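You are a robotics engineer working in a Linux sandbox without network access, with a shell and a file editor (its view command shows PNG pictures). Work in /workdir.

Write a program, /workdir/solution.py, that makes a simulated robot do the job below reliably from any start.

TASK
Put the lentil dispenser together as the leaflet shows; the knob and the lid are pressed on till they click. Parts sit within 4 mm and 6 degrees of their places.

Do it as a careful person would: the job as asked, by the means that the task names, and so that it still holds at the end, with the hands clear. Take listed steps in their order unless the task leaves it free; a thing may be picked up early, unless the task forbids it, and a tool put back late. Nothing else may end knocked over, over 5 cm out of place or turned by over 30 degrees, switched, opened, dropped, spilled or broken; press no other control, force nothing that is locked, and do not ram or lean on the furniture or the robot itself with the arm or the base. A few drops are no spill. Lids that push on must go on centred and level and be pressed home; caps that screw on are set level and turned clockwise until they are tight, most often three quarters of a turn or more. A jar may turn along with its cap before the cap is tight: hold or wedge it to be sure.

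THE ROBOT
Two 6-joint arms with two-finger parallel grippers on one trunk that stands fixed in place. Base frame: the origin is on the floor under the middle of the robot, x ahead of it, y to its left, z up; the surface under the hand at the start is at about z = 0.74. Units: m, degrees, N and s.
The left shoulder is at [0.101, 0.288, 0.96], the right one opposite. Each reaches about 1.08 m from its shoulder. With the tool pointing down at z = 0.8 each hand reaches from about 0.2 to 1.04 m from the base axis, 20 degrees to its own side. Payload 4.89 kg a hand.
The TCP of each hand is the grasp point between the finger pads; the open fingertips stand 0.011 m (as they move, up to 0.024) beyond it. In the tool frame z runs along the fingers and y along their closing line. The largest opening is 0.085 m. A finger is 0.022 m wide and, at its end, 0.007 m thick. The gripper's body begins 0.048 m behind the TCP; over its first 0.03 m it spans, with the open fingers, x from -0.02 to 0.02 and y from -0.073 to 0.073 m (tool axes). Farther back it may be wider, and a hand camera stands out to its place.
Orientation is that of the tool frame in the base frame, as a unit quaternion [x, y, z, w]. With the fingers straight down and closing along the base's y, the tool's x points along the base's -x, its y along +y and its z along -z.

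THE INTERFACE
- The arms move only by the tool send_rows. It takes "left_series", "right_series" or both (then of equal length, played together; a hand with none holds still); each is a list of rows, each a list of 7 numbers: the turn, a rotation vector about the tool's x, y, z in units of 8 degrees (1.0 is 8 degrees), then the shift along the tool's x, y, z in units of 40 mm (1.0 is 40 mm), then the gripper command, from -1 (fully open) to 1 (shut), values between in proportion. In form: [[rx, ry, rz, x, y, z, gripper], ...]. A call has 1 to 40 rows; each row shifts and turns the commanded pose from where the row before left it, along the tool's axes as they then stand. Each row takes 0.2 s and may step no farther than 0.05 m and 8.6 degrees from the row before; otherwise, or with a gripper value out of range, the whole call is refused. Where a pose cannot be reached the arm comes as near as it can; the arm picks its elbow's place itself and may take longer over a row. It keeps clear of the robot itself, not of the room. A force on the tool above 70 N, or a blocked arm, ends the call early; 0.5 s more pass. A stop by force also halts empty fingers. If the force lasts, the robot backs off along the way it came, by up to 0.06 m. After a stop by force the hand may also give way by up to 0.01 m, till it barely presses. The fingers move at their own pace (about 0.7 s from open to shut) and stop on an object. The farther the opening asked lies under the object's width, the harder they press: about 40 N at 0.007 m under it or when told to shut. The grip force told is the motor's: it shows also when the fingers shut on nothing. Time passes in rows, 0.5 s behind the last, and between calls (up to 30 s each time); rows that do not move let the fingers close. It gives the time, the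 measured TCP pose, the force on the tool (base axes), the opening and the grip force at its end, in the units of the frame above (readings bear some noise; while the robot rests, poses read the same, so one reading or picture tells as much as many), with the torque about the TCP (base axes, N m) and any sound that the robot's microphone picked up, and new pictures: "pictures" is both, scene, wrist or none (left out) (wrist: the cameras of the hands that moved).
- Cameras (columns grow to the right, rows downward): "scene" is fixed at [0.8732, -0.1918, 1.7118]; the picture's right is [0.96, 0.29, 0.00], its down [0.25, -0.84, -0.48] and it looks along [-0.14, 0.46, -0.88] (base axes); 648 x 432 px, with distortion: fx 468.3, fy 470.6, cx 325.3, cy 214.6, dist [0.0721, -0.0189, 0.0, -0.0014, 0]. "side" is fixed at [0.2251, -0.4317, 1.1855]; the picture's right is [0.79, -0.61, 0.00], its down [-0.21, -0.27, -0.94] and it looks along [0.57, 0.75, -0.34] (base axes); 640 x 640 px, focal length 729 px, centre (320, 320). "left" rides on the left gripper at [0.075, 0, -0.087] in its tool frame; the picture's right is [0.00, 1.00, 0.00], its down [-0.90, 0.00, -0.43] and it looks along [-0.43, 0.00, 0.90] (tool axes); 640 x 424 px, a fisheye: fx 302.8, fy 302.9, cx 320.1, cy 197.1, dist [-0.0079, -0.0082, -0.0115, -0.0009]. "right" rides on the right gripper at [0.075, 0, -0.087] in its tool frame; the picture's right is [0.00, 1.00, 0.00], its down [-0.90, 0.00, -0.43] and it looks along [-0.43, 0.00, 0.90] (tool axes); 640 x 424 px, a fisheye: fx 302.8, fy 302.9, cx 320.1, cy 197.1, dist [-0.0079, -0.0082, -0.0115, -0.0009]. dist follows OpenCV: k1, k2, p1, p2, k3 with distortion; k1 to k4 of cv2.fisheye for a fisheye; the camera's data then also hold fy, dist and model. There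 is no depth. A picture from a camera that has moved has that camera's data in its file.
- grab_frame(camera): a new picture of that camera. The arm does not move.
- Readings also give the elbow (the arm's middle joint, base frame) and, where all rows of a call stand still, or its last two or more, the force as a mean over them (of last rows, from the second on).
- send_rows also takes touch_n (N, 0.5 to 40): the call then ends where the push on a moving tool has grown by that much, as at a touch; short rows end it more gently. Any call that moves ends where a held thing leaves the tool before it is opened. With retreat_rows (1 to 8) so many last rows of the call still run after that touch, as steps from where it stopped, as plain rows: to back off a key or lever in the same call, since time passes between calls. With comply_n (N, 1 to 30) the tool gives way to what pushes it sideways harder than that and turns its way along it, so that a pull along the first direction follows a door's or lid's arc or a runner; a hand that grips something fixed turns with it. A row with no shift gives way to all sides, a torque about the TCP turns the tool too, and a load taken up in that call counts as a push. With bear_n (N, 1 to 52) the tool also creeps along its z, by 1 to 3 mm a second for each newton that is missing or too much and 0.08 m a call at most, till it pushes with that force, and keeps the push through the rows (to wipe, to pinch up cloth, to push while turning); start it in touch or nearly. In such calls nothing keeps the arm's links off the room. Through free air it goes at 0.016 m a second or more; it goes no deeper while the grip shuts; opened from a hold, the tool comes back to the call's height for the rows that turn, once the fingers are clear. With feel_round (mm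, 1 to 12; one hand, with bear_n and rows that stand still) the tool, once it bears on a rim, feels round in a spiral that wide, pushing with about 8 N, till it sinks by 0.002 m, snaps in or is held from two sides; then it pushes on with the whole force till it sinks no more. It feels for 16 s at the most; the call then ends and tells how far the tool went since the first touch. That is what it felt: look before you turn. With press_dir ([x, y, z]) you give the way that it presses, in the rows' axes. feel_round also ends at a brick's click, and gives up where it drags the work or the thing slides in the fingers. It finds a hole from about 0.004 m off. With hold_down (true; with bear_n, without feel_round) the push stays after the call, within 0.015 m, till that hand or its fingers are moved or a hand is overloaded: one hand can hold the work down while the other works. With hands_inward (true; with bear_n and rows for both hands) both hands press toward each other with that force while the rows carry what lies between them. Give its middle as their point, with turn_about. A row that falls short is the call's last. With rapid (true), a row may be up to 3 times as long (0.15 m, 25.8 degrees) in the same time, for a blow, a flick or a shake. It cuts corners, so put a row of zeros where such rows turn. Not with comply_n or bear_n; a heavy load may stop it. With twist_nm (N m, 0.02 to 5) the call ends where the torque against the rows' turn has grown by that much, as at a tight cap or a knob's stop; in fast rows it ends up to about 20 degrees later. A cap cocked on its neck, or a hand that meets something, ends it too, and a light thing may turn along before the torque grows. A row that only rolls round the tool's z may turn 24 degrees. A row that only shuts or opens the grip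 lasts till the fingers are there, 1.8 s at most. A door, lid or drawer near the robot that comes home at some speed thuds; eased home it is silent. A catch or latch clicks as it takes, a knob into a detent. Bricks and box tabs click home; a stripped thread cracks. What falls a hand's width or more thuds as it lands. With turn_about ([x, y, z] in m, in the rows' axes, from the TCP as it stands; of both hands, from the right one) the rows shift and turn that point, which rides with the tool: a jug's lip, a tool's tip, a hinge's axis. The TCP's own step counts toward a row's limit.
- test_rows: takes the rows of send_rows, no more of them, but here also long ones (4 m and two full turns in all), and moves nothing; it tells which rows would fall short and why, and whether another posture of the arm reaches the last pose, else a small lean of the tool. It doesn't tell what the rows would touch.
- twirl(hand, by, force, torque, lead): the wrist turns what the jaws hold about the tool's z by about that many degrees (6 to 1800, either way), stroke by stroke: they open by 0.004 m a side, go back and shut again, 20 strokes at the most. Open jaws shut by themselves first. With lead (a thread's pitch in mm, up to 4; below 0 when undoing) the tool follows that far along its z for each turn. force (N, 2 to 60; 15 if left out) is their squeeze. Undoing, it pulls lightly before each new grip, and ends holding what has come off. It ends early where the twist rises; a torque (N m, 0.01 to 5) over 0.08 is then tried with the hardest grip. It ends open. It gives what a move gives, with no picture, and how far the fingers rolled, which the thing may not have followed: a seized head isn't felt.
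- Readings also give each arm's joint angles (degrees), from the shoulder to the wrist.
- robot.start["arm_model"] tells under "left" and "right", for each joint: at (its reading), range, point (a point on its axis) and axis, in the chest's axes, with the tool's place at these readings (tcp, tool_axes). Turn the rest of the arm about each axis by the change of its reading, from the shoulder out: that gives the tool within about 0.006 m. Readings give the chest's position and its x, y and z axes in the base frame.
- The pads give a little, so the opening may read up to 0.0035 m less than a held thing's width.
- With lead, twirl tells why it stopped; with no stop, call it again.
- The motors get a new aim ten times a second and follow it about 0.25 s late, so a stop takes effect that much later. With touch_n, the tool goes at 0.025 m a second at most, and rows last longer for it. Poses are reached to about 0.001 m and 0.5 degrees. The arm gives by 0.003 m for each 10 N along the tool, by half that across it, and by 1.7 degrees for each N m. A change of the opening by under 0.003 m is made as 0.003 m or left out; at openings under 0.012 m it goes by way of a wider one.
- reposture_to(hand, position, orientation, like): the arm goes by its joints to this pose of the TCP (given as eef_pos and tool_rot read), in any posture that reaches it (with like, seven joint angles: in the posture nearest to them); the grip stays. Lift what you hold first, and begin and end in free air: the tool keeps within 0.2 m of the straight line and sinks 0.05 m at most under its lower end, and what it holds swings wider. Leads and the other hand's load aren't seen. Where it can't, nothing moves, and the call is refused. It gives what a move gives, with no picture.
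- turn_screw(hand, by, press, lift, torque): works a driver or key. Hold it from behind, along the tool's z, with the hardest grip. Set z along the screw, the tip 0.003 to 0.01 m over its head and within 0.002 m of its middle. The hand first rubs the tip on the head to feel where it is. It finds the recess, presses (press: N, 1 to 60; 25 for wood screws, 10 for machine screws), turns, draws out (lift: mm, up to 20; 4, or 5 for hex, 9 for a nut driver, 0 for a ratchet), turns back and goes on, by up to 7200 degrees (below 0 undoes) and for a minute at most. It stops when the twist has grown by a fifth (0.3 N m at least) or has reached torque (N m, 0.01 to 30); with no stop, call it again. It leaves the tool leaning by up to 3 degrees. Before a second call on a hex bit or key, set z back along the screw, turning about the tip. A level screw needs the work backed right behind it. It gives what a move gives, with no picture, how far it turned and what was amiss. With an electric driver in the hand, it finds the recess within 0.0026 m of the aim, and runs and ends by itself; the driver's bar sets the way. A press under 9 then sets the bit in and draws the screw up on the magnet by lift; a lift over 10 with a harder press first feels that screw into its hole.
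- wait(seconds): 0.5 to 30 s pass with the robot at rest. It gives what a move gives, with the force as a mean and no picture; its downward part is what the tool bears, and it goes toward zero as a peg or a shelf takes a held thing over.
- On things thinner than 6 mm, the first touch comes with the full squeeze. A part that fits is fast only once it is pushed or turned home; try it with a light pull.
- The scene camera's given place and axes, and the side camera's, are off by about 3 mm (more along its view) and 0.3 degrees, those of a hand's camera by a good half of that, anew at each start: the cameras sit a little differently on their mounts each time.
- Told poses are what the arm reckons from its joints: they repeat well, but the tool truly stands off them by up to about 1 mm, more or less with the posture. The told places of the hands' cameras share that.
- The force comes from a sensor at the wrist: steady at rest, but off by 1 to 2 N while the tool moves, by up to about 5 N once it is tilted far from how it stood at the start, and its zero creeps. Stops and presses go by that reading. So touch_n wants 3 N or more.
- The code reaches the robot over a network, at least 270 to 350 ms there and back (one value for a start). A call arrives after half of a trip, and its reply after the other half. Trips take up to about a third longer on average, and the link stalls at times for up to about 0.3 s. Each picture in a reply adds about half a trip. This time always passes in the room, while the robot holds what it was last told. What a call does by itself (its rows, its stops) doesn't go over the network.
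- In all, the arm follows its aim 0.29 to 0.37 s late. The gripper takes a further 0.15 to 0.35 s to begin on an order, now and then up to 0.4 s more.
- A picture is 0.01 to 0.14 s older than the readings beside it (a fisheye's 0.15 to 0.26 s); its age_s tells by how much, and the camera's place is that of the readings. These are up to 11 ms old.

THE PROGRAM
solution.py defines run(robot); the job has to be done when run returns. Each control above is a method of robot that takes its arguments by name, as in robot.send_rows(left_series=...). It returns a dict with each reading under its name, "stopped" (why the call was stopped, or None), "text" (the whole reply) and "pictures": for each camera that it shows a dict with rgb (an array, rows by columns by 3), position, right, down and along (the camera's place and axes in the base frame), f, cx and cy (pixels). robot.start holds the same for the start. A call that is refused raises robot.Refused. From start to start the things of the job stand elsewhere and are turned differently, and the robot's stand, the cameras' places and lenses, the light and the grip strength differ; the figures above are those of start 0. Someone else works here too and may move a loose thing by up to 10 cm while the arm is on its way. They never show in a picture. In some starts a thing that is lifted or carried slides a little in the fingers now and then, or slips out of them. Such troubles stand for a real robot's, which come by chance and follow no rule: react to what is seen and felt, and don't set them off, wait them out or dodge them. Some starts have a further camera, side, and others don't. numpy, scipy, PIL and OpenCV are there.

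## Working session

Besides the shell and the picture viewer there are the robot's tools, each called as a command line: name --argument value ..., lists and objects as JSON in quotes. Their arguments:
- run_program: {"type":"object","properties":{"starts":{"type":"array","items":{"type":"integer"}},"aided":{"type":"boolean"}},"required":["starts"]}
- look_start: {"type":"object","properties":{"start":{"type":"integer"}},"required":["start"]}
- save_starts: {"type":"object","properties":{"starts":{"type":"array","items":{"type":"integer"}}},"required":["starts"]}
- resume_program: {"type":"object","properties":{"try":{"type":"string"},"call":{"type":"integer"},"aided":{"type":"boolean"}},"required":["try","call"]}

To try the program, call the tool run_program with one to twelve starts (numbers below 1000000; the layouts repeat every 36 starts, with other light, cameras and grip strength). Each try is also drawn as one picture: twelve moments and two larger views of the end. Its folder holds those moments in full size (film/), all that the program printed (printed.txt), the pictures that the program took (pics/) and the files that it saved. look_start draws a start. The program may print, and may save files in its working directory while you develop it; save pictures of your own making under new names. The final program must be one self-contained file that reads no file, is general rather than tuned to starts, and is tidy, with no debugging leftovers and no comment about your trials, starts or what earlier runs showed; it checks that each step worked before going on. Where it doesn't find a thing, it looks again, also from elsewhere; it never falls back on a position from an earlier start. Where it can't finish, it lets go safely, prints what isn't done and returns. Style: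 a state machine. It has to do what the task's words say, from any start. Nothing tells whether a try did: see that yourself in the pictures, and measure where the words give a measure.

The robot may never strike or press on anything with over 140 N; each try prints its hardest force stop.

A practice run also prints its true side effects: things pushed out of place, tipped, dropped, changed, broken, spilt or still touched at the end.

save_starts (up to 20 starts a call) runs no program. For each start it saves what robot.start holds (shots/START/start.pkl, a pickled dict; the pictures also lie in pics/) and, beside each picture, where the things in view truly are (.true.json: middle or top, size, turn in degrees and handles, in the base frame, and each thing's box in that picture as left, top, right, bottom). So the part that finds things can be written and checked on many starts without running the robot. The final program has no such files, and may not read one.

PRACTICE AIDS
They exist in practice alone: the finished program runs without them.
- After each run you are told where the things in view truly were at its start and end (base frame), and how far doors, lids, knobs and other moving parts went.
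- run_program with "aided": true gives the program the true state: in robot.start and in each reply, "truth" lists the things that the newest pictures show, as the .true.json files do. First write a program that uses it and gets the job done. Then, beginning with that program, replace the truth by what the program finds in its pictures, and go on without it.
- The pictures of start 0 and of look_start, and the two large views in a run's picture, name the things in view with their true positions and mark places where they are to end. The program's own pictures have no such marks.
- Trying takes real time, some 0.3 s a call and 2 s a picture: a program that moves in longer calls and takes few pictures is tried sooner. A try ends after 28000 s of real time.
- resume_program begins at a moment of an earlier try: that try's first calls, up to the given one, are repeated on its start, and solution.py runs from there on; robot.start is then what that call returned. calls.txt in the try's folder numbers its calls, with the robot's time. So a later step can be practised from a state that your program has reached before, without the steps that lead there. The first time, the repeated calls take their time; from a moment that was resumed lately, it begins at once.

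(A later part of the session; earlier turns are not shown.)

```bash
cd /workdir && cat dev/probe.py dev/drop.py; cat src/e_world.py
```

```text
# ======== dev instrumentation (not part of the final program)
import pickle,time,traceback
NAMES={'dispenser foot':'foot','spill tray':'tray','catch cup':'cup','post':'post','bridge':'bridge','wheel housing':'housing','paddle wheel':'wheel','turning knob':'knob','canister':'canister','canister lid':'lid'}
np.set_printoptions(suppress=True,precision=1,linewidth=200)
_print=print; TRACE=open('trace.txt','w')
def print(*a):
    _print(*a,file=TRACE,flush=True); t=str(a[0])
    if not(t[:1] in '[ ' or t.endswith('in its place')): _print(*a)
class Spy:
    def __init__(s,r): s.r=r; s.start=r.start; s.Refused=r.Refused; s.t=0; s.n=0; s.truth=[]; s.hook=None; s.real=[0,0]
    def send_rows(s,**k):
        s.hook and s.hook(); t0=time.time(); o=s.r.send_rows(**k); s.real[0]+=time.time()-t0; s.t=o['t']; s.n+=1
        s.text=o['text']; odd=[l for l in s.text.split('\n') if not re.match(r'(t|left_|right_|chest|heard|stopped)\b|left_|right_',l) and l.strip() and "joints allow" not in l]
        if odd: print('   call',s.n,' / '.join(odd)[:300])
        h=[l for l in o['text'].split('\n') if l.startswith('heard')]
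        if h or o['stopped'] and 'as was asked' not in o['stopped']: print('   call',s.n,h,o['stopped'])
        return o
    def grab_frame(s,**k):
        t0=time.time(); o=s.r.grab_frame(**k); s.real[1]+=time.time()-t0; s.truth=o.get('truth',[]); s.n+=1; return o
LOG=[]; SNAPS=[]; RESUME=None
_settle=Fit.settle; FITS=[]
def settle(self,tries=1):
    _settle(self,tries); self.sc=self.score(); FITS.append(self); del FITS[:-20]; return self
Fit.settle=settle
class Probe(Job):
    def look(s,arm):
        v=Job.look(s,arm); s.looked=True
        LOG.append(dict(state=s.state,side=arm.side,pic=v.picture,gap=arm.gap,truth=s.robot.truth,mount=arm.mount,name=s.move and s.move.name,in_hand=s.in_hand,n=s.robot.n,
            other=(s.other(arm).tool,s.other(arm).gap),sway=s.world.sway,poses={k:p.pose for k,p in s.world.parts.items()},seated=[k for k,p in s.world.parts.items() if p.seated],board=s.world.board.pose))
        return v
    def err(s,p):
        c=[t for t in s.robot.truth if NAMES.get(t['name'])==p.name.split()[-1]]
        if not c or p.pose is None: return ''
        t=min(c,key=lambda t:norm(np.array(t['centre'])-p.centre))
        return f"{p.name[:4]}{(p.centre-t['centre'])*1e3} y{t['yaw']:.0f} t{t['tilt']}"
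    def tower(s):
        T={NAMES.get(t['name']):t for t in s.robot.truth}
        if 'foot' not in T: return ''
        f=T['foot']; y=s.world.foot.pose[:3,1] if s.world.foot.pose is not None else Y
        return ''.join(f" {n[:2]}{(np.array(T[n]['centre'])-f['centre'])@y*1e3:.0f}t{T[n]['tilt']}" for n in('bridge','canister','lid') if n in T and (n=='bridge' or s.world.parts[n].seated))
    def press(s,goal,way,zero,seat):
        a=s.arm; tr=[]; h=None if s.stand is None else s.left; h0=h and h.tool
        def spy(): l=zero-a.force; tr.append(f"{(goal[:3,3]-a.tool[:3,3])@way*1e3:.1f}:{l@way:.0f}/{norm(l-way*(l@way)):.0f}"+(f"h{(h.tool-h0)[:3,3]@way*1e3:.1f}" if h else '')+'!'*a.clicked)
        s.robot.hook=spy
        try: r=Job.press(s,goal,way,zero,seat)
        finally: spy(); s.robot.hook=None; print('     press',' '.join(tr),'lat',(a.tool-goal)[:3,3]*1e3)
        return r
    def snap(s,state):
        w=s.world; m=s.move; hd=lambda h:h and dict(vars(h))
        return dict(state=state,n=s.robot.n,board=w.board.pose,leaflet=w.leaflet.pose,doubt=w.leaflet_doubt,cloths=(w.cloths.frames,w.cloths.sizes),last_seen={k:t.pose for k,t in w.last_seen.items()},sway=w.sway,lean=w.lean,
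            parts={k:{a:b for a,b in vars(p).items() if a!='shape'} for k,p in w.parts.items()},arms={a.side:dict(mount=a.mount,aim=a.aim,opening=a.opening) for a in(s.left,s.right)},
            move=m and dict(vars(m),arm=m.arm.side,grasp=hd(m.grasp),pick=hd(m.pick),put=hd(m.put)),
            job={k:v for k,v in vars(s).items() if isinstance(v,(int,float,bool,tuple,np.ndarray,type(None))) and k not in('move','world','planner')})
    def restore(s,d):
        s.world=w=World(d['board']); s.planner=Planner(w,s.left,s.right); w.leaflet.pose=d['leaflet']; w.leaflet_doubt=d['doubt']; w.cloths=Blocks(*d['cloths']); w.last_seen={k:w.parts[k].at(p) for k,p in d['last_seen'].items()}; w.sway=d['sway']; w.lean=d['lean']
        for k,v in d['parts'].items(): vars(w.parts[k]).update(v)
        for k,v in d['arms'].items(): vars(getattr(s,k)).update(v)
        m=d['move']; vars(s).update(d['job']); s.robot.n=d['n']
        if m: s.move=Move(**dict(m,arm=getattr(s,m['arm']),grasp=m['grasp'] and Grasp(**m['grasp']),pick=m['pick'] and Hold(**m['pick']),put=m['put'] and Hold(**m['put'])))
        return getattr(s,d['state'])
    def run(s):
        state=s.restore(RESUME) if RESUME else s.locate_board; t00=time.time()
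        while state:
            if s.world: SNAPS.append(s.snap(state.__name__))
            s.state=state.__name__; s.looked=False; FITS.clear(); t0=time.process_time(); held=s.in_hand
            try: nxt=state()
            except (Trouble,GiveUp,s.robot.Refused) as e:
                nxt=s.after(e,state)
                if isinstance(e,Blocked): print('    ',' | '.join(l for l in s.robot.text.split('\n') if re.search('joint|force:|reach|pos',l))[:700], 'aims',s.left.aim[:3,3]*1e3,s.right.aim[:3,3]*1e3)
            except Exception: traceback.print_exc(); nxt=None
            m=s.move; x=''
            if s.state=='choose' and m and m.grasp and nxt==s.approach: x=f"{m.name} {m.arm.side} final={m.final} lean {angle_between(m.pick.tool[:3,2],-Z):.0f}/{angle_between(m.put.tool[:3,2],-Z):.0f} open {m.pick.opening*1e3:.0f} c{m.cost:.1f}"
            if s.looked and m and s.state not in('search','survey','view_foot','confirm'):
                x=' '.join(f'{f.sc*100:.0f}' for f in FITS[-{'aim':20,'check':9,'inspect':9,'stand_up':9}.get(s.state,1):])+' '+s.err(s.part)
                if s.state in('aim','check') and m.name in SEATS: x+=' '+s.err(s.world.parts[SEATS[m.name].carrier])
                if s.state=='check': f=FITS[-1]; x+=f' tw{np.r_[f.twist[:3]*1e3,np.degrees(f.twist[3:])]}'
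                if s.state=='aim' and held is not None and s.in_hand is not None: w=twist_between(np.eye(4),s.in_hand@inverse(held)); x+=f' slip{np.r_[w[:3]*1e3,np.degrees(w[3:])]}'
                if s.state=='grasp': x+=f' gap{s.arm.gap*1e3:.1f} w{s.weight:.1f}'
            if s.looked and s.world.parts['knob'].seated and s.state not in('approach','grasp'): w=twist_between(shift(z=.098),s.world.sway@shift(z=.098)); x+=f' {s.world.lean} sway[{w[1]*1e3:.1f} {np.degrees(w[3]):.1f}] true'+s.tower()
            if s.state in('survey','search','confirm'): x='missing '+str([p.name for p in s.world.missing()])+' doubt '+str([p.name for p in s.world.known() if p.doubtful])+(f' {FITS[-1].sc:.2f}' if FITS else '')
            if x: print(f'[{s.robot.n} t{s.robot.t:.0f}] {s.state} {x}'+(f' cpu{time.process_time()-t0:.0f}' if time.process_time()-t0>4 else ''))
            if s.looked: LOG[-1]['after']={k:p.pose for k,p in s.world.parts.items()}
            state=nxt
        pickle.dump(dict(log=LOG,snaps=SNAPS,start=s.robot.start,mounts=dict(left=s.left.mount,right=s.right.mount)),open('log.pkl','wb')); print('real s',round(time.time()-t00),'rows/pics',np.round(s.robot.real),'cpu',round(time.process_time()),'setbacks',dict(s.setbacks))
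def run(robot): Probe(Spy(robot)).run()

# practice only: opens the fingers on the way with chosen parts, to try the recovery
_send_rows=Spy.send_rows
_DROPS=[['cup','wheel','lid'],['first post','knob'],['tray','housing','canister'],['second post','bridge','knob'],['cup','housing','canister'],['wheel','first post','lid']]
_travel=Job.travel
def travel(s,arm,goal):
    if not hasattr(s,'drops'):
        k=int(s.robot.start['pictures']['scene']['rgb'].sum()); s.rng=np.random.default_rng(k); s.drops=list(_DROPS[int(__import__('os').environ.get('X',k))%6]); print('drops',s.drops)
    if s.in_hand is not None and arm is s.arm and s.move.name in s.drops and s.state=='carry':
        s.drops.remove(s.move.name)
        legs=route(arm,arm.aim,goal,arm.gap,s.obstacles(arm),apply(s.in_hand,s.part.shape.points))
        P=[T for a,b,l in legs for T in glide(a,b,.03,l)]; k=int(len(P)*s.rng.uniform(.15,.55))+1
        arm.follow(P[:k]); print('DROP',s.move.name,'from',(arm.tool@s.in_hand)[:3,3].round(3)*1e3); arm.set_gap(arm.gap+.012); arm.follow([moved(arm.aim,.03*Z)]*2); arm.set_gap(0)
        raise Trouble('the part left the fingers')
    _travel(s,arm,goal)
Job.travel=travel


# ------------------------------------------------------ the room and its things

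SURE, LIKELY, FAINT = 0.5, 0.36, 0.27        # scores of a fit
LOOSE = spread(4, 4, 4, 5, 5, 5)


def lowest(thing):
    corners = apply(thing.pose, thing.shape.mesh.corners)
    return corners[corners[:, 2].argmin()]


def top_side(thing):
    """The direction, in the base frame, of that side of a part which comes nearest to lying up."""
    ups = (thing.pose @ thing.shape.turns)[:, :3, :3] @ unit(np.array(thing.shape.ups)).T
    return max(np.moveaxis(ups, 1, 2).reshape(-1, 3), key=lambda up: up[2])


def lies_flat(thing):
    return angle_between(top_side(thing), Z) < 1


def is_upright(thing):
    """Whether a part rests about as it usually does."""
    return bool(((thing.pose @ thing.shape.turns)[:, 2, :3] @ thing.shape.ups[0]).max() > 0.65)


def tipped(thing, tilt, level):
    """The thing turned about its middle and set down on this level."""
    thing = thing.at(pose(thing.centre) @ tilt @ pose(-thing.centre) @ thing.pose)
    return thing.at(moved(thing.pose, Z * (level - lowest(thing)[2])))


def fit_resting(thing, views, others, doubt=3.0, tries=8):
    """Fits a part that lies flat on something or leans from its lowest point; doubt is in mm."""
    if lies_flat(thing):
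        return Fit([thing], spread(doubt, doubt, 0.7, 0.05, 0.05, doubt), views, others).settle(tries)
    return Fit([thing], spread(doubt, doubt, 1, 3, 3, doubt), views, others, pose(lowest(thing))).settle(2 * tries)


def nearest_like(thing, target):
    """Of the poses in which a part looks the same, the one that is nearest to the target."""
    return min(thing.pose @ thing.shape.turns, key=lambda T: angle(T, target))


def misfit(thing, target):
    """How far a part is from a pose, in m and degrees; a round part may be turned about its axis."""
    T, centre = nearest_like(thing, target), thing.shape.mesh.centre
    round_part = thing.name in ('cup', 'wheel', 'knob')
    return (float(norm(apply(T, centre) - apply(target, centre))),
            angle_between(T[:3, 2], target[:3, 2]) if round_part else angle(T, target))


def doubles(thing):
    """The thing, and the same in the poses that it could be mistaken in."""
    twins = [thing.at(thing.pose @ T) for T in thing.shape.doubles]
    if lies_flat(thing):
        twins = [tipped(twin, align(top_side(twin), Z), lowest(thing)[2]) for twin in twins]
    return [thing, *twins]


def bore_votes(fit):
    """The knob's ends differ only by the black bore in one: the views that bear its pose out, less the others."""
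    votes = 0
    for view, (level, outward) in product(fit.views, ((0, -1), (20, 1))):
        eye = apply(inverse(fit.pose), view.camera[:3, 3])
        if outward * unit(eye - level * MM * Z)[2] > 0.6:
            rings = np.array(circles((1, level), (2.5, level), (8, level), (10, level))) * MM
            grey = view.sample(view.project(apply(fit.pose, rings))).mean(-1)
            votes += 1 if (grey[:2].mean() < 0.42 * np.median(grey[2:])) == (outward < 0) else -1
    return votes


def likeliest(fits):
    """Of the fits of a thing's doubles; the first has the benefit of the doubt."""
    knob = fits[0].things[0].name == 'knob'
    return max(fits, key=lambda fit: fit.evidence() + 5 * (fit is fits[0]) + (40 * bore_votes(fit) if knob else 0))


class World:
    def __init__(self, board):
        self.board = Thing('board', BOARD, board)
        self.leaflet = Thing('leaflet', LEAFLET, board @ shift(0.17, 0, TABLE_Z - BOARD_Z))
        self.parts = {name: Thing(name, SHAPES[name.split()[-1]]) for name in ('foot', *SEATS)}
        self.leaflet_doubt = 0.06
        self.cloths = Blocks([], [])
        self.lean = STRAIGHT
        self.sway = np.eye(4)       # just how the head stands off upright, in the foot's frame
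        self.last_seen = {}
        self.mirages = []           # finds that a closer look did not bear out

    @property
    def foot(self):
        return self.parts['foot']

    def known(self, without=()):
        return [thing for thing in self.parts.values() if thing.pose is not None and thing not in without]

    def missing(self):
        return [thing for thing in self.parts.values() if thing.pose is None and not thing.seated]

    def dispenser(self):
        return [thing for thing in self.known() if thing.seated]

    def seat(self, thing):
        return self.parts[SEATS[thing.name].carrier].pose @ SEATS[thing.name].place

    def upright(self, thing):
        """A part's pose in the dispenser when that stands straight."""
        seat = SEATS.get(thing.name)
        return self.upright(self.parts[seat.carrier]) @ seat.place if seat else thing.pose

    def swayed(self, thing, sway):
        """A part's pose in the dispenser when the head stands off upright by this motion."""
        T = self.upright(thing)
        if thing.name in HEAD:
            return self.foot.pose @ sway @ inverse(self.foot.pose) @ T
        return T @ align(Z, apply(sway, 98 * MM * Z) - 14 * MM * Z) if thing.shape is SHAPES['post'] else T

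    def arrange(self):
        """Brings the seated parts in line with the foot's pose and the sway."""
        for part in self.parts.values():
            if part.seated:
                part.pose = self.swayed(part, self.sway)

    def set_lean(self, lean):
        self.lean, self.sway = lean, leaning(*lean)
        self.arrange()

    def stands_straight(self):
        return norm(apply(self.sway, 0.23 * Z) - 0.23 * Z) < 4 * MM and angle(self.sway, np.eye(4)) < 2.5

    def measure_dispenser(self, views, doubt):
        """Fits the seated parts to the views, for each way that they may lean; tells whether they are seen.

        doubt is in mm. Once the knob weighs on the head, that and the foot are also fitted each by itself.
        Wheel and knob are left out, as they turn and slide freely.
        """
        top_heavy = self.parts['knob'].seated
        parts = [part for part in self.dispenser() if part.name not in ('wheel', 'knob')]
        base, head = parts[:3], [part for part in parts if part.name in HEAD]
        leans = [self.lean] + [lean for lean in LEANS if head and lean != self.lean]
        slop = spread(doubt, doubt, doubt / 2, 0.1, 0.1, doubt / 2)
        fits = [Fit([part.at(self.swayed(part, leaning(*lean))) for part in parts], slop, views, self.covers(parts))
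                for lean in leans]
        scores = [fit.settle(int(4 * doubt)).score() for fit in fits]
        best = int(np.argmax([scores[0] + (0.05 if top_heavy else 0.1), *scores[1:]]))
        if scores[best] < FAINT:
            return False
        self.foot.pose = fits[best].pose
        self.set_lean(leans[best])
        if top_heavy:
            hinge = self.foot.pose @ self.sway @ shift(z=98 * MM)
            slop = spread(1, 1.5, 0.5, 0.2 if self.lean == SLUMPED else 1.5, 0.3, 0.7)
            bridge = Fit(head, slop, views, self.covers(head), hinge).settle(12).pose
            slop = spread(0.3, 1.5, 0.3, 0.05, 0.05, 0.3)
            self.foot.pose = Fit(base, slop, views, self.covers(base), self.foot.pose).settle(8).pose
            self.sway = inverse(self.foot.pose) @ bridge @ inverse(SEATS['bridge'].place)
            self.arrange()
        return True

    def lose(self, thing):
        """Notes that a part is not where it was thought to be; what sits on the foot goes with it."""
        self.last_seen[thing.name] = thing.at(thing.pose)
        for part in self.dispenser() if thing is self.foot else ():
            part.pose = None
        thing.pose, thing.seated = None, False

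    def covers(self, without=()):
        return [self.board, *self.known(without)]

    def furniture(self):
        """The table and the board come first among its blocks."""
        table = block(600, 1500, -756, -16, x=120).at(self.board.pose)
        walls = (block(100, 2400, -756, 1000, x=400) + block(2000, 100, -756, 1000, y=690)).at(self.board.pose)
        leaflet = self.leaflet.blocks.grown((0, self.leaflet_doubt, 0, 0))
        return table + self.board.blocks + walls + leaflet + self.cloths

    def obstacles(self, without=()):
        return sum((thing.blocks for thing in self.known(without)), self.furniture())

    def overhang(self, points):
        """How far each point lies beyond the board's edges, along x and along y."""
        return np.abs(apply(inverse(self.board.pose), points)[..., :2]) - BOARD_SIZE / 2

    def measure_furniture(self, scene, views):
        self.board.pose = Fit([self.board], spread(8, 8, 0.1, 0.01, 0.01, 0.5), views).settle(16).pose
        sheet = self.board.pose @ shift(0.175, 0, TABLE_Z - BOARD_Z)
        y, z = np.meshgrid(np.arange(-0.34, 0.34, 2 * MM), np.arange(0.03, 0.28, 2 * MM))
        pixels = scene.project(apply(sheet @ SHEET_LEAN, np.stack([0 * y, y, z], -1)))
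        grey = np.log(scene.sample(pixels).mean(2) + scene.floor)
        paper = np.percentile(grey, 75, axis=0)
        printed = np.minimum((cv2.dilate(grey, np.ones((9, 9))) - grey > 0.3).mean(0), 0.15)
        sides = np.r_[-np.ones(6), np.ones(6), np.zeros(198), np.ones(6), -np.ones(6)]
        evidence = np.convolve(paper, sides, 'valid') + 0.2 * np.convolve(printed, np.ones(len(sides)), 'valid')
        middle = y[0, evidence.argmax() + len(sides) // 2]
        rough = Fit([self.leaflet.at(sheet @ shift(y=middle))], spread(5, 5, 2, 0.2, 1, 1), [scene]).settle(16)
        fine = Fit([self.leaflet.at(rough.pose)], spread(7, 14, 1, 0.1, 0.5, 0.5), views).settle(60)
        best = max(rough, fine, key=Fit.score)
        if best.score() > LIKELY:
            self.leaflet.pose, self.leaflet_doubt = best.pose, 5 * MM

    def mark_cloth(self, chart):
        """Takes a large red-checked patch beside the board for a heap of cloth."""
        red = np.uint8(chart.level(6)[BINS + TONES.index('red')] > 0.03)
        patches = cv2.findContours(cv2.morphologyEx(red, cv2.MORPH_CLOSE, np.ones((15, 15))),
                                   cv2.RETR_EXTERNAL, cv2.CHAIN_APPROX_NONE)[0]
        for patch in patches:
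            (x, y), (width, depth), yaw = cv2.minAreaRect(np.float32(patch[:, 0, ::-1]))
            place = shift(*(chart.corner + chart.CELL * np.array([x, y])), TABLE_Z) @ turn(Z, yaw)
            width, depth = width * chart.CELL / MM, depth * chart.CELL / MM
            if min(width, depth) > 60 and self.overhang(place[:3, 3])[1] > 0:
                self.cloths += block(width, depth, 0, 50, min(width, depth) / 3).at(place)

    def guesses(self, thing, chart, usual):
        """Poses in which the chart may show a part: upright on the board if usual, else any way and anywhere."""
        shape, middle, half = thing.shape, self.board.pose[:2, 3], BOARD_SIZE / 2
        rests = [shape.resting(up) for up in shape.ups]
        if usual:
            found = chart.search(shape, rests[0], BOARD_Z, (middle - half - 0.02, middle + half + 0.02))
            return [T for _, T in found] + [self.board.pose @ T for T in HOLDERS if shape is SHAPES['post']]
        found = []
        for rest, level in product(rests, (TABLE_Z, TABLE_Z + 8 * MM, BOARD_Z, BOARD_Z + 14 * MM)):
            found += chart.search(shape, rest, level, (middle - half - 0.2, middle + half + 0.2), count=2)
        for out, lean in product((X, -X, Y, -Y), (20, 35)):
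            edge, strip = middle + out[:2] * (half + 0.01), np.where(out[:2], 0.03, half + 0.03)
            found += chart.search(shape, rests[0], TABLE_Z, (edge - strip, edge + strip), turn(np.cross(Z, out), lean), 2)
        found.sort(key=lambda guess: -guess[0])
        return [T for _, T in found if self.vacant(thing.at(T))][:10]

    def vacant(self, thing):
        """Whether no part that has been found, nor the leaflet, stands in a thing's place."""
        solids = sum((other.blocks for other in self.known()), self.leaflet.blocks)
        return (solids.room(apply(thing.pose, thing.shape.points)) > -4.5 * MM
                and solids.room(thing.blocks.frames[:, :3, 3]) > -2 * MM)

    def find(self, chart):
        """Looks for the missing parts, and takes the surest finds first."""
        finds = []
        for usual, needed in ((True, SURE), (False, LIKELY)):
            for thing in self.missing():
                for guess in map(thing.at, self.guesses(thing, chart, usual)):
                    views = best_views(chart.views, guess.centre)
                    fit = likeliest([Fit([twin], LOOSE, views, self.covers()).settle() for twin in doubles(guess)])
                    finds.append((fit.score(), thing.at(fit.pose), views))
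            for score, found, views in sorted(finds, key=lambda find: -find[0] - self.odds(find[1])):
                thing = self.parts[found.name]
                if score + min(0.0, self.odds(found)) > needed and thing.pose is None and self.vacant(found):
                    thing.pose = self.rest(found, views).pose
                    thing.doubtful = score < SURE or self.odds(thing) <= 0

    def odds(self, found):
        """What a find's score gains as the part stands the usual way, and loses as it has been refuted there."""
        refuted = any(mirage.name == found.name and norm(mirage.centre - found.centre) < 0.02 for mirage in self.mirages)
        return 0.18 * (is_upright(found) - refuted)

    def confirm(self, thing, views):
        """Keeps a doubtful find only if close views bear it out."""
        others = self.covers([thing])
        fit = likeliest([Fit([twin], LOOSE, views, others).settle(12) for twin in doubles(thing)])
        fit, thing.doubtful = self.rest(thing.at(fit.pose), views), False
        if fit.score() < LIKELY and views:
            self.refute(thing)
        elif views:
            thing.pose = fit.pose

    def refute(self, thing):
        self.mirages.append(thing.at(thing.pose))
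        self.lose(thing)

    def rest(self, thing, views):
        """The fit of a part in the way of resting that suits both the views and what lies under it."""
        level, others = align(top_side(thing), Z), self.covers([self.parts[thing.name]])
        flat = tipped(thing, level, BOARD_Z)
        points = apply(flat.pose, thing.shape.points)
        base = points[points[:, 2] < points[:, 2].min() + 3 * MM]
        beyond = self.overhang(base)
        borne = np.float32(base[beyond.max(1) < MM, :2] / MM)
        ways = []
        if len(borne) and cv2.pointPolygonTest(cv2.convexHull(borne), tuple(flat.centre[:2] / MM), True) > -3:
            ways.append(flat)
        if beyond.max(1).min() > -4 * MM:
            ways.append(tipped(thing, level, TABLE_Z))
        for axis in np.flatnonzero((beyond.max(0) > 0) & (beyond.min(0) < 0)):
            out = np.eye(3)[axis] * np.sign(flat.centre - self.board.pose[:3, 3])
            ways += [tipped(flat, turn(np.cross(Z, out), lean), TABLE_Z) for lean in (8, 18, 27, 36)]
        free = Fit([thing], LOOSE, views, others).settle(4)
        best = max((fit_resting(way, views, others) for way in ways), default=free,
                   key=lambda fit: fit.score() + 0.05 * lies_flat(fit.things[0]))
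        raised = lowest(thing.at(free.pose))[2] > BOARD_Z + 7 * MM or angle_between(top_side(thing.at(free.pose)), Z) > 10
        return free if raised and free.score() > best.score() + 0.08 else best
```

```bash
cd /workdir && grep -n -B3 -A40 "knob right final=True" runs/030_start118/trace.txt | cut -c1-420 | head -90
```

```text
79-     press -0.9:2/1 -1.0:5/1 -0.9:2/1 lat [ 0.3  0.1 -0.9]
80-the wheel is in its place
81-[306 t608] check 76 34 49 48 44 42 whee[-0.2  0.5 -1.8] y-26 t90 hous[-0.5  0.  -1.8] y-26 t0 tw[ 0.1 -1.1  0.4  0.3  0.2 -0.3]
82:[306 t608] choose knob right final=True lean 30/60 open 52 c0.1
83-[309 t618] approach 70 knob[ 1.6 -2.5 -0.3] y-120 t0
84-[316 t631] grasp 68 knob[ 1.6 -1.8 -0.2] y-120 t0 gap28.4 w0.3
85-[322 t646] hold_housing 42 knob[  1.6  -0.8 -30.2] y-120 t0
86-[329 t662] aim 55 48 39 42 47 49 47 58 36 2 4 58 57 8 58 48 43 42 46 50 knob[ 3.8  3.3 -0.8] y-26 t90 hous[ 3.3 -1.3 -1.2] y-26 t0 slip[-1.   0.   5.7 -0.  -0.  -0. ] cpu8
87-     press 7.0:0/1h0.0 6.3:3/1h0.6 6.2:7/1h0.8 6.2:12/1h0.8 6.4:17/1h0.5 6.1:20/2h0.6 5.9:24/2h0.5 5.7:26/1h-0.4 4.7:29/1h-0.4 3.9:32/1h-0.1 3.8:35/1h-0.5 3.5:37/1h-0.6 2.8:41/1h-0.2 1.8:44/2h-0.4 1.5:47/2h-0.7 0.7:48/3h-0.6 0.0:49/4h-0.9 -0.9:51/4h-1.5 -2.4:52/5h-1.4 -4.2:52/6h-1.8 -8.1:43/7h-4.3 -8.5:1/0h0.0 lat [4.5 7.3 5.5]
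88-the knob stopped -12.4 mm short
89-[355 t703] aim 28 18 1 1 6 20 6 3 44 49 43 43 49 43 knob[ 9.4 15.7 -1.5] y-20 t84 hous[ 1.1 -4.  -2. ] y-26 t8 slip[-0.  0.  0.  0.  0.  0.]
90-     press -3.2:0/1h0.0 -5.1:1/1h0.0 -6.2:-1/1h0.0 -7.1:1/0h0.0 -9.3:0/1h0.0 -9.3:0/0h0.3 lat [3.7 8.5 0.4]
91-the knob stopped -9.3 mm short
92-[368 t726] aim 28 20 1 10 1 21 6 2 45 46 42 45 47 42 knob[10.  15.1 -2.2] y-21 t84 hous[ 0.1 -4.2 -3.1] y-26 t8 slip[-0.  0.  0.  0.  0.  0.] cpu5
93-     press -3.5:-0/0h0.0 -5.0:0/1h0.0 -6.5:-0/1h0.1 -8.2:0/1h0.0 -8.2:0/1h0.0 lat [3.2 7.6 0. ]
94-the knob stopped -8.2 mm short
95-[379 t752] aim 45 47 43 46 47 43 28 47 1 10 1 18 5 4 45 47 43 44 47 42 knob[4.2 3.4 0.1] y-22 t85 hous[ 1.  -4.5 -2.7] y-26 t8 slip[  5.4  -0.1 -12.5   0.   -0.   -0.1] cpu10
96-     press 1.9:1/0h0.0 1.3:2/0h0.7 0.4:4/0h1.7 0.6:11/2h1.4 1.1:16/3h1.1 1.2:20/2h0.9 -1.5:3/0h-2.6 -3.1:15/2h-2.9 -3.8:17/2h-2.1 -5.1:20/2h-0.9 -5.5:23/2h-0.6 -5.9:27/3h-0.4 -6.1:29/4h-0.2 -6.3:32/4h-0.0 -6.6:37/4h0.3 -7.1:42/3h0.8 -7.2:44/3h0.0 -8.2:46/4h-0.7 -8.4:1/0h0.6 lat [3.5 7.7 0.8]
97-the knob stopped -8.9 mm short
98-[405 t795] aim 29 41 4 1 1 17 7 11 43 46 41 43 46 39 knob[ 4.   4.7 -1.8] y-39 t107 hous[-0.9 -6.4 -4.1] y-26 t13 slip[ 0.3 -0.  -0.3 -0.  -0.  -0. ] cpu5
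99-     press -4.1:1/0h0.0 -5.4:2/1h0.3 -5.9:4/1h0.9 -6.3:9/2h1.0 -6.1:13/3h0.7 -6.6:15/2h0.2 -7.6:18/2h-0.7 -8.1:0/0h0.4 lat [ 3.7  7.2 -0.7]
100-the knob stopped -8.3 mm short
101-[420 t823] aim 15 25 1 10 2 14 2 3 29 46 40 41 47 41 knob[ 4.6  4.8 -3. ] y-47 t120 hous[-0.4 -7.2 -5.3] y-26 t13 slip[-0.  0.  0.  0.  0.  0.] cpu5
102-     press -3.8:0/1h0.0 -4.9:0/0h0.1 -6.9:-1/1h0.1 -7.4:0/1h0.3 -7.8:2/1h0.3 -8.4:5/1h0.9 -9.3:10/1h1.5 -9.0:16/2h1.1 -8.9:21/2h0.8 -7.9:1/1h0.5 lat [ 4.   6.9 -0.3]
103-the knob stopped -8.1 mm short
104-[437 t853] aim 16 25 8 1 12 15 7 9 29 45 41 42 46 39 knob[ 5.3  5.5 -2.4] y-47 t119 hous[ 0.1 -7.4 -5.7] y-26 t13 slip[-0.  0.  0.  0.  0.  0.] cpu5
105-     press -3.4:1/1h0.0 -5.4:1/1h-0.1 -6.4:2/1h-0.1 -6.9:2/0h0.0 -7.9:5/0h1.2 -7.9:9/1h0.9 -7.8:13/2h0.3 -9.1:18/2h0.6 -8.6:1/0h0.0 lat [ 4.1  7.6 -0.7]
106-the knob stopped -8.5 mm short
107-[458 t893] aim 30 43 39 39 46 42 17 24 5 4 11 14 6 7 32 45 41 41 47 40 knob[ 5.3  5.6 -3.3] y-49 t123 hous[-1.6 -7.  -6.4] y-26 t13 slip[-0.  0.  0.  0.  0.  0.] cpu10
108-     press -3.4:0/0h0.0 -4.4:0/1h0.0 -5.8:-0/1h-0.0 -7.1:0/2h0.0 -8.3:2/1h0.7 -9.4:4/0h1.7 -8.9:9/0h1.1 -8.7:14/2h0.8 -9.0:19/2h0.9 -8.4:2/2h0.8 lat [3.5 7.7 0.7]
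109-the knob stopped -8.1 mm short
110-[480 t935] aim 29 44 41 41 46 46 16 24 5 9 10 14 5 3 30 45 40 41 46 48 knob[ 5.7  5.2 -2.5] y-50 t123 hous[-1.6 -7.2 -6.2] y-26 t13 slip[-0.  0.  0.  0.  0.  0.] cpu10
111-     press -3.6:-0/1h0.0 -5.6:-0/1h-0.3 -6.6:-0/0h-0.4 -7.7:-1/1h-0.4 -7.7:-1/0h0.5 lat [ 3.6  6.8 -0.7]
112-the knob stopped -8.1 mm short
113-[497 t969] aim 30 44 39 40 47 43 16 25 5 8 8 15 4 3 31 45 38 40 46 43 knob[ 5.3  6.1 -2.8] y-49 t123 hous[-2.7 -7.8 -6.1] y-26 t13 slip[-0.  0.  0.  0.  0.  0.] cpu10
114-     press -3.7:1/1h0.0 -4.9:0/0h-0.1 -5.7:-0/0h-0.1 -7.8:1/1h0.0 -9.0:1/0h-0.1 -8.9:0/0h-0.1 lat [ 4.6  7.6 -1.4]
115-the knob stopped -9.0 mm short
116-insert: the knob does not go in
117-     left_eef_pos: [0.8197, 0.329, 0.8959] | left_contact_force: [-0.1, -0.1, -1.3] | left_grip_force: 43.5 | left_joint angles: [-3.1, 42.1, 0.0, 68.5, 111.0, 90.4, -119.4] | right_eef_pos: [0.7801, 0.2559, 0.8961] | right_contact_force: [-0.1, 1.4, -0.3] | right_grip_force: 43.9 | right_joint angles: [28.2, 65.8, 0.0, 54.7, 175.3, 59.9, -19.2] | right joints allow a turn about the tool's z of: [190.0, -150.0] |
118-[517 t1010] aim 21 35 1 2 1 14 3 3 30 knob[ 9.3 -1.7 -2.8] y-113 t123 hous[-5.6 -5.3 -1.4] y-26 t3 slip[-0.  0.  0.  0.  0.  0.]
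119-     press 0.2:1/1 0.1:5/1 0.2:1/1 lat [-0.3  0.1  0.2]
120-check: the knob is not seen where it should be
121-[528 t1028] check 8  hous[-5.6 -5.3 -1.4] y-26 t3 tw[ 0.1  3.  -0.  -0.  -0.  -0.5]
122-[536 t1044] search missing [] doubt ['knob'] 0.42
--
141-[609 t1186] aim 31 31 20 5 3 28 6 6 54 35 51 19 3 3 25 4 2 50 knob[-0.7 -3.4 -0.6] y0 t90 hous[-5.6 -5.3 -1.4] y-26 t3 slip[-2.8  0.   2.5 -0.  -0.   0. ]
142-     press -0.8:2/1 -0.9:7/2 -0.8:2/1 lat [ 0.3 -0.5 -0.8]
143-[617 t1200] check 83 knob[-0.5 -1.  -1.1] y-1 t87 hous[-5.6 -5.3 -1.4] y-26 t3 tw[-0.4  2.5 -0.5  0.   0.  -1. ]
144:[617 t1200] choose knob right final=True lean 45/45 open 52 c1.2
145-[620 t1210] approach 48 knob[ 1.6 -0.6 -1.2] y-1 t87
146-[630 t1227] grasp 50 knob[ 1.7 -0.5 -1.3] y-1 t87 gap28.4 w0.7
147-[635 t1242] hold_housing 57 knob[ -0.3  -0.5 -31.3] y-1 t87
148-[637 t1245] aim 50 50 3 10 2 53 4 8 56 55 42 36 40 42 knob[ 1.6 -2.  -0.7] y-28 t84 hous[ 1.6 -1.6 -1. ] y-26 t4 slip[-0.6  0.  -0.4  0.   0.  -0. ] cpu5
149-   call 653 ['heard: snap'] None
150-     press 10.3:-1/3h0.0 9.6:0/2h0.5 8.0:1/2h0.5 7.0:-0/1h0.5 5.2:0/0h-0.4 4.0:1/1h-0.4 3.2:1/0h0.4 1.4:1/1h0.5 1.2:3/1h0.5 0.8:8/0h0.6 0.4:12/2h0.5 0.1:17/3h0.6 -0.5:21/2h0.8 -0.9:25/4h0.5! -1.6:27/6h0.5! -1.3:1/4h1.1! lat [-0.6  1.8  1.3]
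151-the knob is in its place
152-[663 t1294] check 55 43 59 53 40 62 63 80 knob[-0.8  1.  -3.3] y-21 t98 hous[-0.6  0.1 -1.7] y-26 t8 tw[ 0.6 -0.3 -0.   0.  -0.   0.2] (-3.5, -10.5) sway[-1.8 10.5] true br-3t8
153-[663 t1294] choose canister left final=True lean 15/4 open 85 c1.0
154-[665 t1300] approach 75 cani[-1.  -0.2 -0.4] y124 t0
155-[675 t1318] grasp 63 cani[-1.  -0.3 -0.6] y124 t0 gap75.9 w0.8
156-DROP canister from [875. -18. 894.]
157-   call 677 ['heard: thud'] None
158-carry: the part left the fingers
159-[690 t1350] search missing [] doubt [] 0.22
160-[690 t1350] choose canister left final=True lean 15/4 open 85 c1.0
161-[693 t1364] approach 77 cani[-1.  -0.4 -0.5] y124 t0
162-[703 t1382] grasp 60 cani[-0.9 -0.2 -1. ] y124 t0 gap75.9 w0.6
163-[710 t1396] aim 54 38 50 54 32 61 51 61 62 61 53 29 63 58 39 54 55 34 66 57 cani[ 0.2 -0.1  0. ] y64 t11 hous[-0.5 -0.3 -2.2] y-26 t9 slip[-0.1  0.   0.1  0.  -0.2  0.2] (-3.5, -10.5) sway[-3.4 10.5] true br-4t9 cpu6
164-     press 1.5:2/0 1.1:6/0 1.2:4/0 lat [-0.7  0.2  1.2]
165-the canister is in its place
166-[721 t1416] check 58 36 49 41 35 64 54 70 cani[-0.4  0.2 -1.9] y63 t11 hous[-0.3  0.3 -1.9] y-26 t11 tw[-0.7 -0.5  0.3 -0.1  0.5  0.1] (-3.5, -10.5) sway[-5.1 10.5] true br-5t11 ca-22t11
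167-[721 t1416] choose lid left final=True lean 0/11 open 48 c0.8
168-[723 t1422] approach 83 lid[-0.7 -0.1 -0.8] y28 t0
169-[730 t1436] grasp 72 lid[-0.8 -0.3 -1.4] y28 t0 gap24.0 w0.9
170-[732 t1441] aim 80 80 79 19 12 79 67 42 52 47 36 70 67 lid[ 0.7 -0.7 -2.2] y64 t11 cani[-0.8 -0.6 -2.1] y63 t10 slip[-1.1 -0.1  0.8  0.2  0.2  0.2] (-3.5, -10.5) sway[-4.3 10.5] true br-5t10 ca-22t10
171-   call 744 ['heard: snap'] None
172-     press -0.1:4/1 -0.2:7/1 -0.2:12/2 -0.5:17/1 -0.6:22/1 -1.7:26/1! -1.7:28/1! -1.2:4/1! lat [ 0.7 -0.4 -1.2]
173-[754 t1486] stand_up 68 34 47 48 46 74 71 lid[ 0.9  0.  -2. ] y64 t1 (0, 0) sway[0.0 0.0] true br0t1 ca-2t1 li-2t1
174-[758 t1496] inspect 54 31 34 37 33 55 64 lid[ 0.3 -0.  -1.2] y64 t1 (0, 0) sway[-0.4 0.1] true br0t1 ca-2t1 li-2t1 cpu14
175-The dispenser is put together.
176-real s 2999 rows/pics [2609.  151.] cpu 192 setbacks {'cup': 1, 'housing': 1, 'wheel': 1, 'knob': 3, 'canister': 1}
```

```bash
cd /workdir && grep -n -B3 -A8 "knob right final=True" runs/030_start120/trace.txt | cut -c1-520 | head -40; echo; for r in runs/028* runs/029* runs/030*; do echo $r; grep -A7 "hold_housing" $r/trace.txt | grep -E "aim|press" | head -2 | sed -e 's/aim [0-9 ]* knob/aim knob/' | cut -c1-420; done
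```

```text
68-     press -1.1:1/0 -1.3:6/0 -1.1:1/0 lat [-1.6 -0.2 -1.1]
69-the wheel is in its place
70-[257 t525] check 75 36 46 51 41 47 whee[ 0.5  0.9 -0.2] y-10 t90 hous[ 0.5  1.  -0.2] y-10 t0 tw[ 0.6  0.6  0.1  0.1  0.  -0.6]
71:[257 t525] choose knob right final=True lean 30/60 open 52 c0.2
72-[260 t536] approach 78 knob[-0.3  0.1 -0.3] y147 t0
73-[268 t551] grasp 62 knob[-0.8  0.  -0.3] y147 t0 gap28.3 w0.4
74-[276 t570] hold_housing 48 knob[ -0.8   0.  -30.3] y147 t0
75-[283 t584] aim 60 58 49 49 53 52 57 59 43 1 2 59 7 5 59 58 50 49 54 55 knob[-1.8  0.9  0.1] y169 t90 hous[-2.5 -0.6 -0. ] y-9 t0 slip[ 0.2  0.   0.6 -0.   0.   0. ] cpu8
76-     press 8.8:2/0h0.0 8.7:3/1h1.6 8.4:7/1h1.9 9.0:12/2h1.4 8.9:16/3h1.4 9.3:21/4h0.8 9.2:24/3h0.7 8.8:28/4h0.5 8.7:29/4h-0.1 6.9:30/2h-1.6 6.2:31/3h-1.2 5.6:33/2h-1.1 4.4:35/3h-1.6 3.3:33/2h-1.9 2.8:35/3h-1.3 0.8:34/2h-2.9 -1.2:32/1h-3.5 -3.2:31/1h-3.1 -3.8:32/1h-2.6 -5.2:32/1h-2.5 -6.6:32/0h-2.7 -6.2:-0/0h0.7 lat [ 1.4  6.1 -0.8]
77-the knob stopped -9.3 mm short
78-[309 t627] aim 25 19 14 4 2 17 10 6 29 57 49 49 53 54 knob[ 2.3 19.2  0.5] y176 t93 hous[-3.  -0.2  0.1] y-9 t0 slip[ 0. -0.  0.  0.  0.  0.]
79-     press -3.6:1/0h0.0 -4.6:1/0h0.2 -6.1:0/1h0.2 -7.4:1/0h0.2 -8.8:1/1h0.2 -8.8:1/0h0.4 lat [ 1.6  8.6 -0.4]

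runs/028_start15
[311 t586] aim knob[-1.  -1.2  0.8] y-13 t90 hous[-0.1 -1.2  0.3] y167 t0 slip[ 0.3  0.1  0.7 -0.  -0.4  0. ]
     press -1.1:2/1h0.0 -1.5:3/1h1.5 -1.9:6/1h1.9 -1.4:12/2h1.3 -1.4:15/1h1.2 -1.3:20/1h0.5 -1.8:23/3h0.2! -2.7:25/3h0.2! -2.6:3/1h0.9! lat [0.8 2.4 0.2]
runs/028_start17
[272 t532] aim knob[ 0.9 -1.2  0.5] y161 t88 hous[ 1.5 -2.5  0.4] y-18 t0 slip[-0.9 -0.  -0.5  0.   0.6 -0. ] cpu5
     press -2.6:1/0h0.0 -3.1:3/0h1.6 -3.3:7/1h1.7 -3.3:12/2h1.5 -3.0:16/3h0.9 -3.2:21/2h0.7 -3.5:24/3h1.0 -4.0:27/4h0.2! -5.1:30/5h0.2! -4.7:-0/3h1.1! lat [ 1.7  4.4 -0.4]
runs/028_start26
aim: the knob is not seen in the hand
[239 t459] aim knob[  35.3 -215.3 -122.2] y-81 t90 hous[-0.6  0.2 -1.6] y-80 t0 slip[-0. -0. -0.  0.  0.  0.]
runs/029_start100
[242 t457] aim knob[ 2.8 -1.   1.1] y-55 t90 hous[ 4.1 -0.7  1. ] y126 t0 slip[ 0.7 -0.   1.1 -0.   0.  -0. ] cpu5
     press 2.3:0/1h0.0 1.7:2/1h0.8 0.7:5/1h1.6 0.8:13/1h1.4 1.3:17/1h0.7 1.1:22/1h0.9 0.0:25/1h0.6! -0.4:28/2h0.6! -0.7:3/1h1.4! lat [-0.2  1.4  0.5]
runs/029_start107
runs/029_start76
[274 t509] aim knob[-0.8 -0.1  1.2] y-175 t90 hous[-0.5 -0.8  1.2] y-175 t0 slip[ 0.4 -0.   0.2 -0.   0.   0. ] cpu5
     press -1.9:1/0h0.0 -2.4:3/1h1.5 -2.5:5/0h1.8 -1.7:10/0h0.8 -1.7:14/1h0.6 -1.4:18/2h0.1 -1.9:21/1h0.5 -1.5:25/2h0.1 -1.9:26/1h-0.0 -2.7:27/2h-0.9 -3.0:29/2h-1.3 -4.2:32/3h-1.2! -5.0:33/4h-1.2! -4.8:-1/2h0.5! lat [ 2.   5.  -0.1]
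runs/029_start80
[313 t579] aim knob[-1.3  1.9 -0.5] y-77 t90 hous[-1.   2.2 -0.1] y-80 t0 slip[-0.8  0.  -0.5 -0.  -0.  -0. ] cpu5
     press 11.5:1/0h0.0 10.9:2/1h0.4 10.2:5/1h1.2 11.1:10/2h0.5 11.4:14/2h0.2 10.8:18/2h0.4 11.4:22/1h-0.7 10.8:25/1h-0.8 10.1:27/2h-0.6 10.0:30/2h-0.8 9.7:33/1h-1.0 5.0:26/8h-5.5 2.2:21/4h-3.4 1.3:22/3h-2.8 0.2:24/3h-1.7 -0.1:26/3h-1.7 -0.6:28/3h-1.0 -1.6:29/3h-2.0 -5.4:23/2h-3.8! -6.2:25/3h-3.8! -7.3:-1/2h-0.1! lat [ 7.5 -0.9  2.1]
runs/029_start92
[250 t467] aim knob[1.  1.3 0.7] y-8 t90 hous[ 1.9  0.6 -0.5] y-8 t0 slip[ 0.9 -0.   1.8  0.  -0.  -0. ]
     press 9.2:0/1h0.0 8.7:1/1h1.2 6.8:0/0h0.1 5.4:0/0h0.2 4.7:0/0h0.2 2.7:1/2h-0.2 2.0:0/1h-0.3 0.7:2/2h-0.0 -0.4:3/2h1.0 0.3:7/1h0.3 -0.1:11/3h0.5 0.0:14/1h0.4 -0.4:19/4h0.7 -0.4:22/4h0.5 -0.7:25/4h-0.2! -1.5:26/5h-0.2! -1.9:1/3h0.8! lat [0.4 1.8 0.2]
runs/029_start93
[247 t473] aim knob[-2.  -1.3  0.2] y130 t90 hous[-0.3 -1.4 -0.4] y130 t0 slip[-0.2 -0.   0.1  0.   0.  -0. ] cpu5
     press -0.4:1/1h0.0 -0.8:2/1h1.1 -1.7:7/1h1.9 -1.2:12/0h1.1 -1.5:17/0h0.5! -2.2:18/0h0.5! -1.9:1/1h0.9! lat [1.  1.8 1.2]
runs/030_start107
[327 t666] aim knob[-1.6 -0.1  0. ] y113 t89 hous[-1.2 -1.   0.5] y-66 t0 slip[-0.7 -0.1 -0.8  0.1 -0.   0. ]
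     press 0.2:1/0h0.0 -0.6:3/0h0.8 -1.3:5/0h1.4 -0.2:11/1h0.2 -0.8:14/0h0.5 -1.0:21/1h0.6 -0.9:24/1h0.3 -0.6:27/1h-0.5 -2.2:29/2h-1.3! -3.6:29/2h-1.3! -4.2:-0/2h0.4! lat [3.5 2.6 0.3]
runs/030_start110
[352 t698] aim knob[ 3.7 -0.6  1.3] y-83 t89 hous[2.3 0.3 0.4] y100 t0 slip[ 1.1 -0.1  2.4  0.1 -0.   0.1] cpu7
     press 1.3:0/0h0.0 0.8:2/0h1.2 0.4:5/0h1.4 1.1:11/3h0.7 0.8:15/2h0.5 1.2:19/2h-0.2 1.1:22/3h-0.7! 0.4:25/3h-0.7! -0.4:-0/2h0.9! lat [0.3 1.  0.4]
runs/030_start111
[375 t746] aim knob[1.2 2.2 0.5] y-80 t90 hous[-0.1  3.2  0.2] y100 t0 slip[-0.5 -0.  -0.1  0.1 -0.   0.1] cpu7
     press 11.8:0/1h0.0 11.3:3/0h1.0 11.0:6/2h1.1 11.3:10/2h0.8 11.8:1/1h0.3 lat [-11.8  -0.8   0.9]
runs/030_start113
[350 t715] aim knob[-1.7  1.2 -2.4] y-83 t90 hous[-3.1  0.6 -0.1] y-83 t0 slip[-0. -0.  0.  0.  0.  0.] cpu7
     press 9.0:0/1h0.0 8.6:2/0h1.3 8.4:5/0h1.5 9.4:11/1h0.6 9.7:15/2h0.2 9.2:17/2h-0.8 8.7:19/2h-1.1 2.8:9/1h-4.9 0.8:9/1h-3.8 -0.1:9/1h-2.5 -1.1:11/1h-1.7 -1.5:13/1h-1.3 -2.0:15/2h-1.4! -2.8:17/2h-1.4! -3.0:1/1h-0.0! lat [3.  0.5 1.8]
runs/030_start114
[291 t546] aim knob[0.5 1.2 1.4] y-70 t90 hous[-1.5  0.4  0.3] y110 t0 slip[1.2 0.  2.3 0.  0.  0. ] cpu8
     press 7.6:-1/1h0.0 6.6:0/1h0.8 5.9:3/1h1.0 3.6:0/1h-0.4 2.3:-0/1h-0.2 1.5:0/0h-0.3 -0.4:-0/1h-0.2 -1.8:0/1h-0.2 -2.1:1/1h0.2 -3.4:4/1h1.1 -3.0:9/1h0.4 -3.0:14/2h0.7 -2.9:18/2h0.5 -3.0:22/2h0.5 -3.4:26/3h-0.8! -3.8:28/4h-0.8! -5.0:-1/3h0.6! lat [4.6 1.8 1.3]
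runs/030_start115
[301 t642] aim knob[ 1.3 -2.2 -0.9] y99 t90 hous[ 1.5 -2.3 -0.5] y99 t0 slip[ 0.1 -0.1  1.2  0.  -0.   0. ]
     press 1.6:1/0h0.0 1.3:2/1h1.3 1.0:5/0h1.6 1.6:11/1h0.6 1.8:16/1h0.4 1.7:19/1h-0.0 1.7:21/2h-0.5! 1.1:24/2h-0.5! 1.5:1/1h-0.4! lat [-1.7  0.9  1.6]
runs/030_start118
[329 t662] aim knob[ 3.8  3.3 -0.8] y-26 t90 hous[ 3.3 -1.3 -1.2] y-26 t0 slip[-1.   0.   5.7 -0.  -0.  -0. ] cpu8
     press 7.0:0/1h0.0 6.3:3/1h0.6 6.2:7/1h0.8 6.2:12/1h0.8 6.4:17/1h0.5 6.1:20/2h0.6 5.9:24/2h0.5 5.7:26/1h-0.4 4.7:29/1h-0.4 3.9:32/1h-0.1 3.8:35/1h-0.5 3.5:37/1h-0.6 2.8:41/1h-0.2 1.8:44/2h-0.4 1.5:47/2h-0.7 0.7:48/3h-0.6 0.0:49/4h-0.9 -0.9:51/4h-1.5 -2.4:52/5h-1.4 -4.2:52/6h-1.8 -8.1:43/7h-4.3 -8.5:1/0h0.0 lat [4.5 7.3 5.5]
runs/030_start119
[305 t635] aim knob[-2.1  0.3  0.1] y-5 t90 hous[-1.9  2.1  0.2] y-6 t0 slip[-0.4  0.  -0.6  0.   0.   0. ]
     press 2.3:2/3h0.0 1.7:2/2h1.1 1.4:5/0h1.8 1.7:10/0h1.1 1.9:14/1h0.9 1.9:17/1h0.6 2.1:22/3h0.3 1.4:26/4h-0.0! 1.1:27/4h-0.0! 1.0:2/1h0.5! lat [ 2.8 -1.3  0.9]
runs/030_start120
[283 t584] aim knob[-1.8  0.9  0.1] y169 t90 hous[-2.5 -0.6 -0. ] y-9 t0 slip[ 0.2  0.   0.6 -0.   0.   0. ] cpu8
     press 8.8:2/0h0.0 8.7:3/1h1.6 8.4:7/1h1.9 9.0:12/2h1.4 8.9:16/3h1.4 9.3:21/4h0.8 9.2:24/3h0.7 8.8:28/4h0.5 8.7:29/4h-0.1 6.9:30/2h-1.6 6.2:31/3h-1.2 5.6:33/2h-1.1 4.4:35/3h-1.6 3.3:33/2h-1.9 2.8:35/3h-1.3 0.8:34/2h-2.9 -1.2:32/1h-3.5 -3.2:31/1h-3.1 -3.8:32/1h-2.6 -5.2:32/1h-2.5 -6.6:32/0h-2.7 -6.2:-0/0h0.7 lat [ 1.4  6.1 -0.8]
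```

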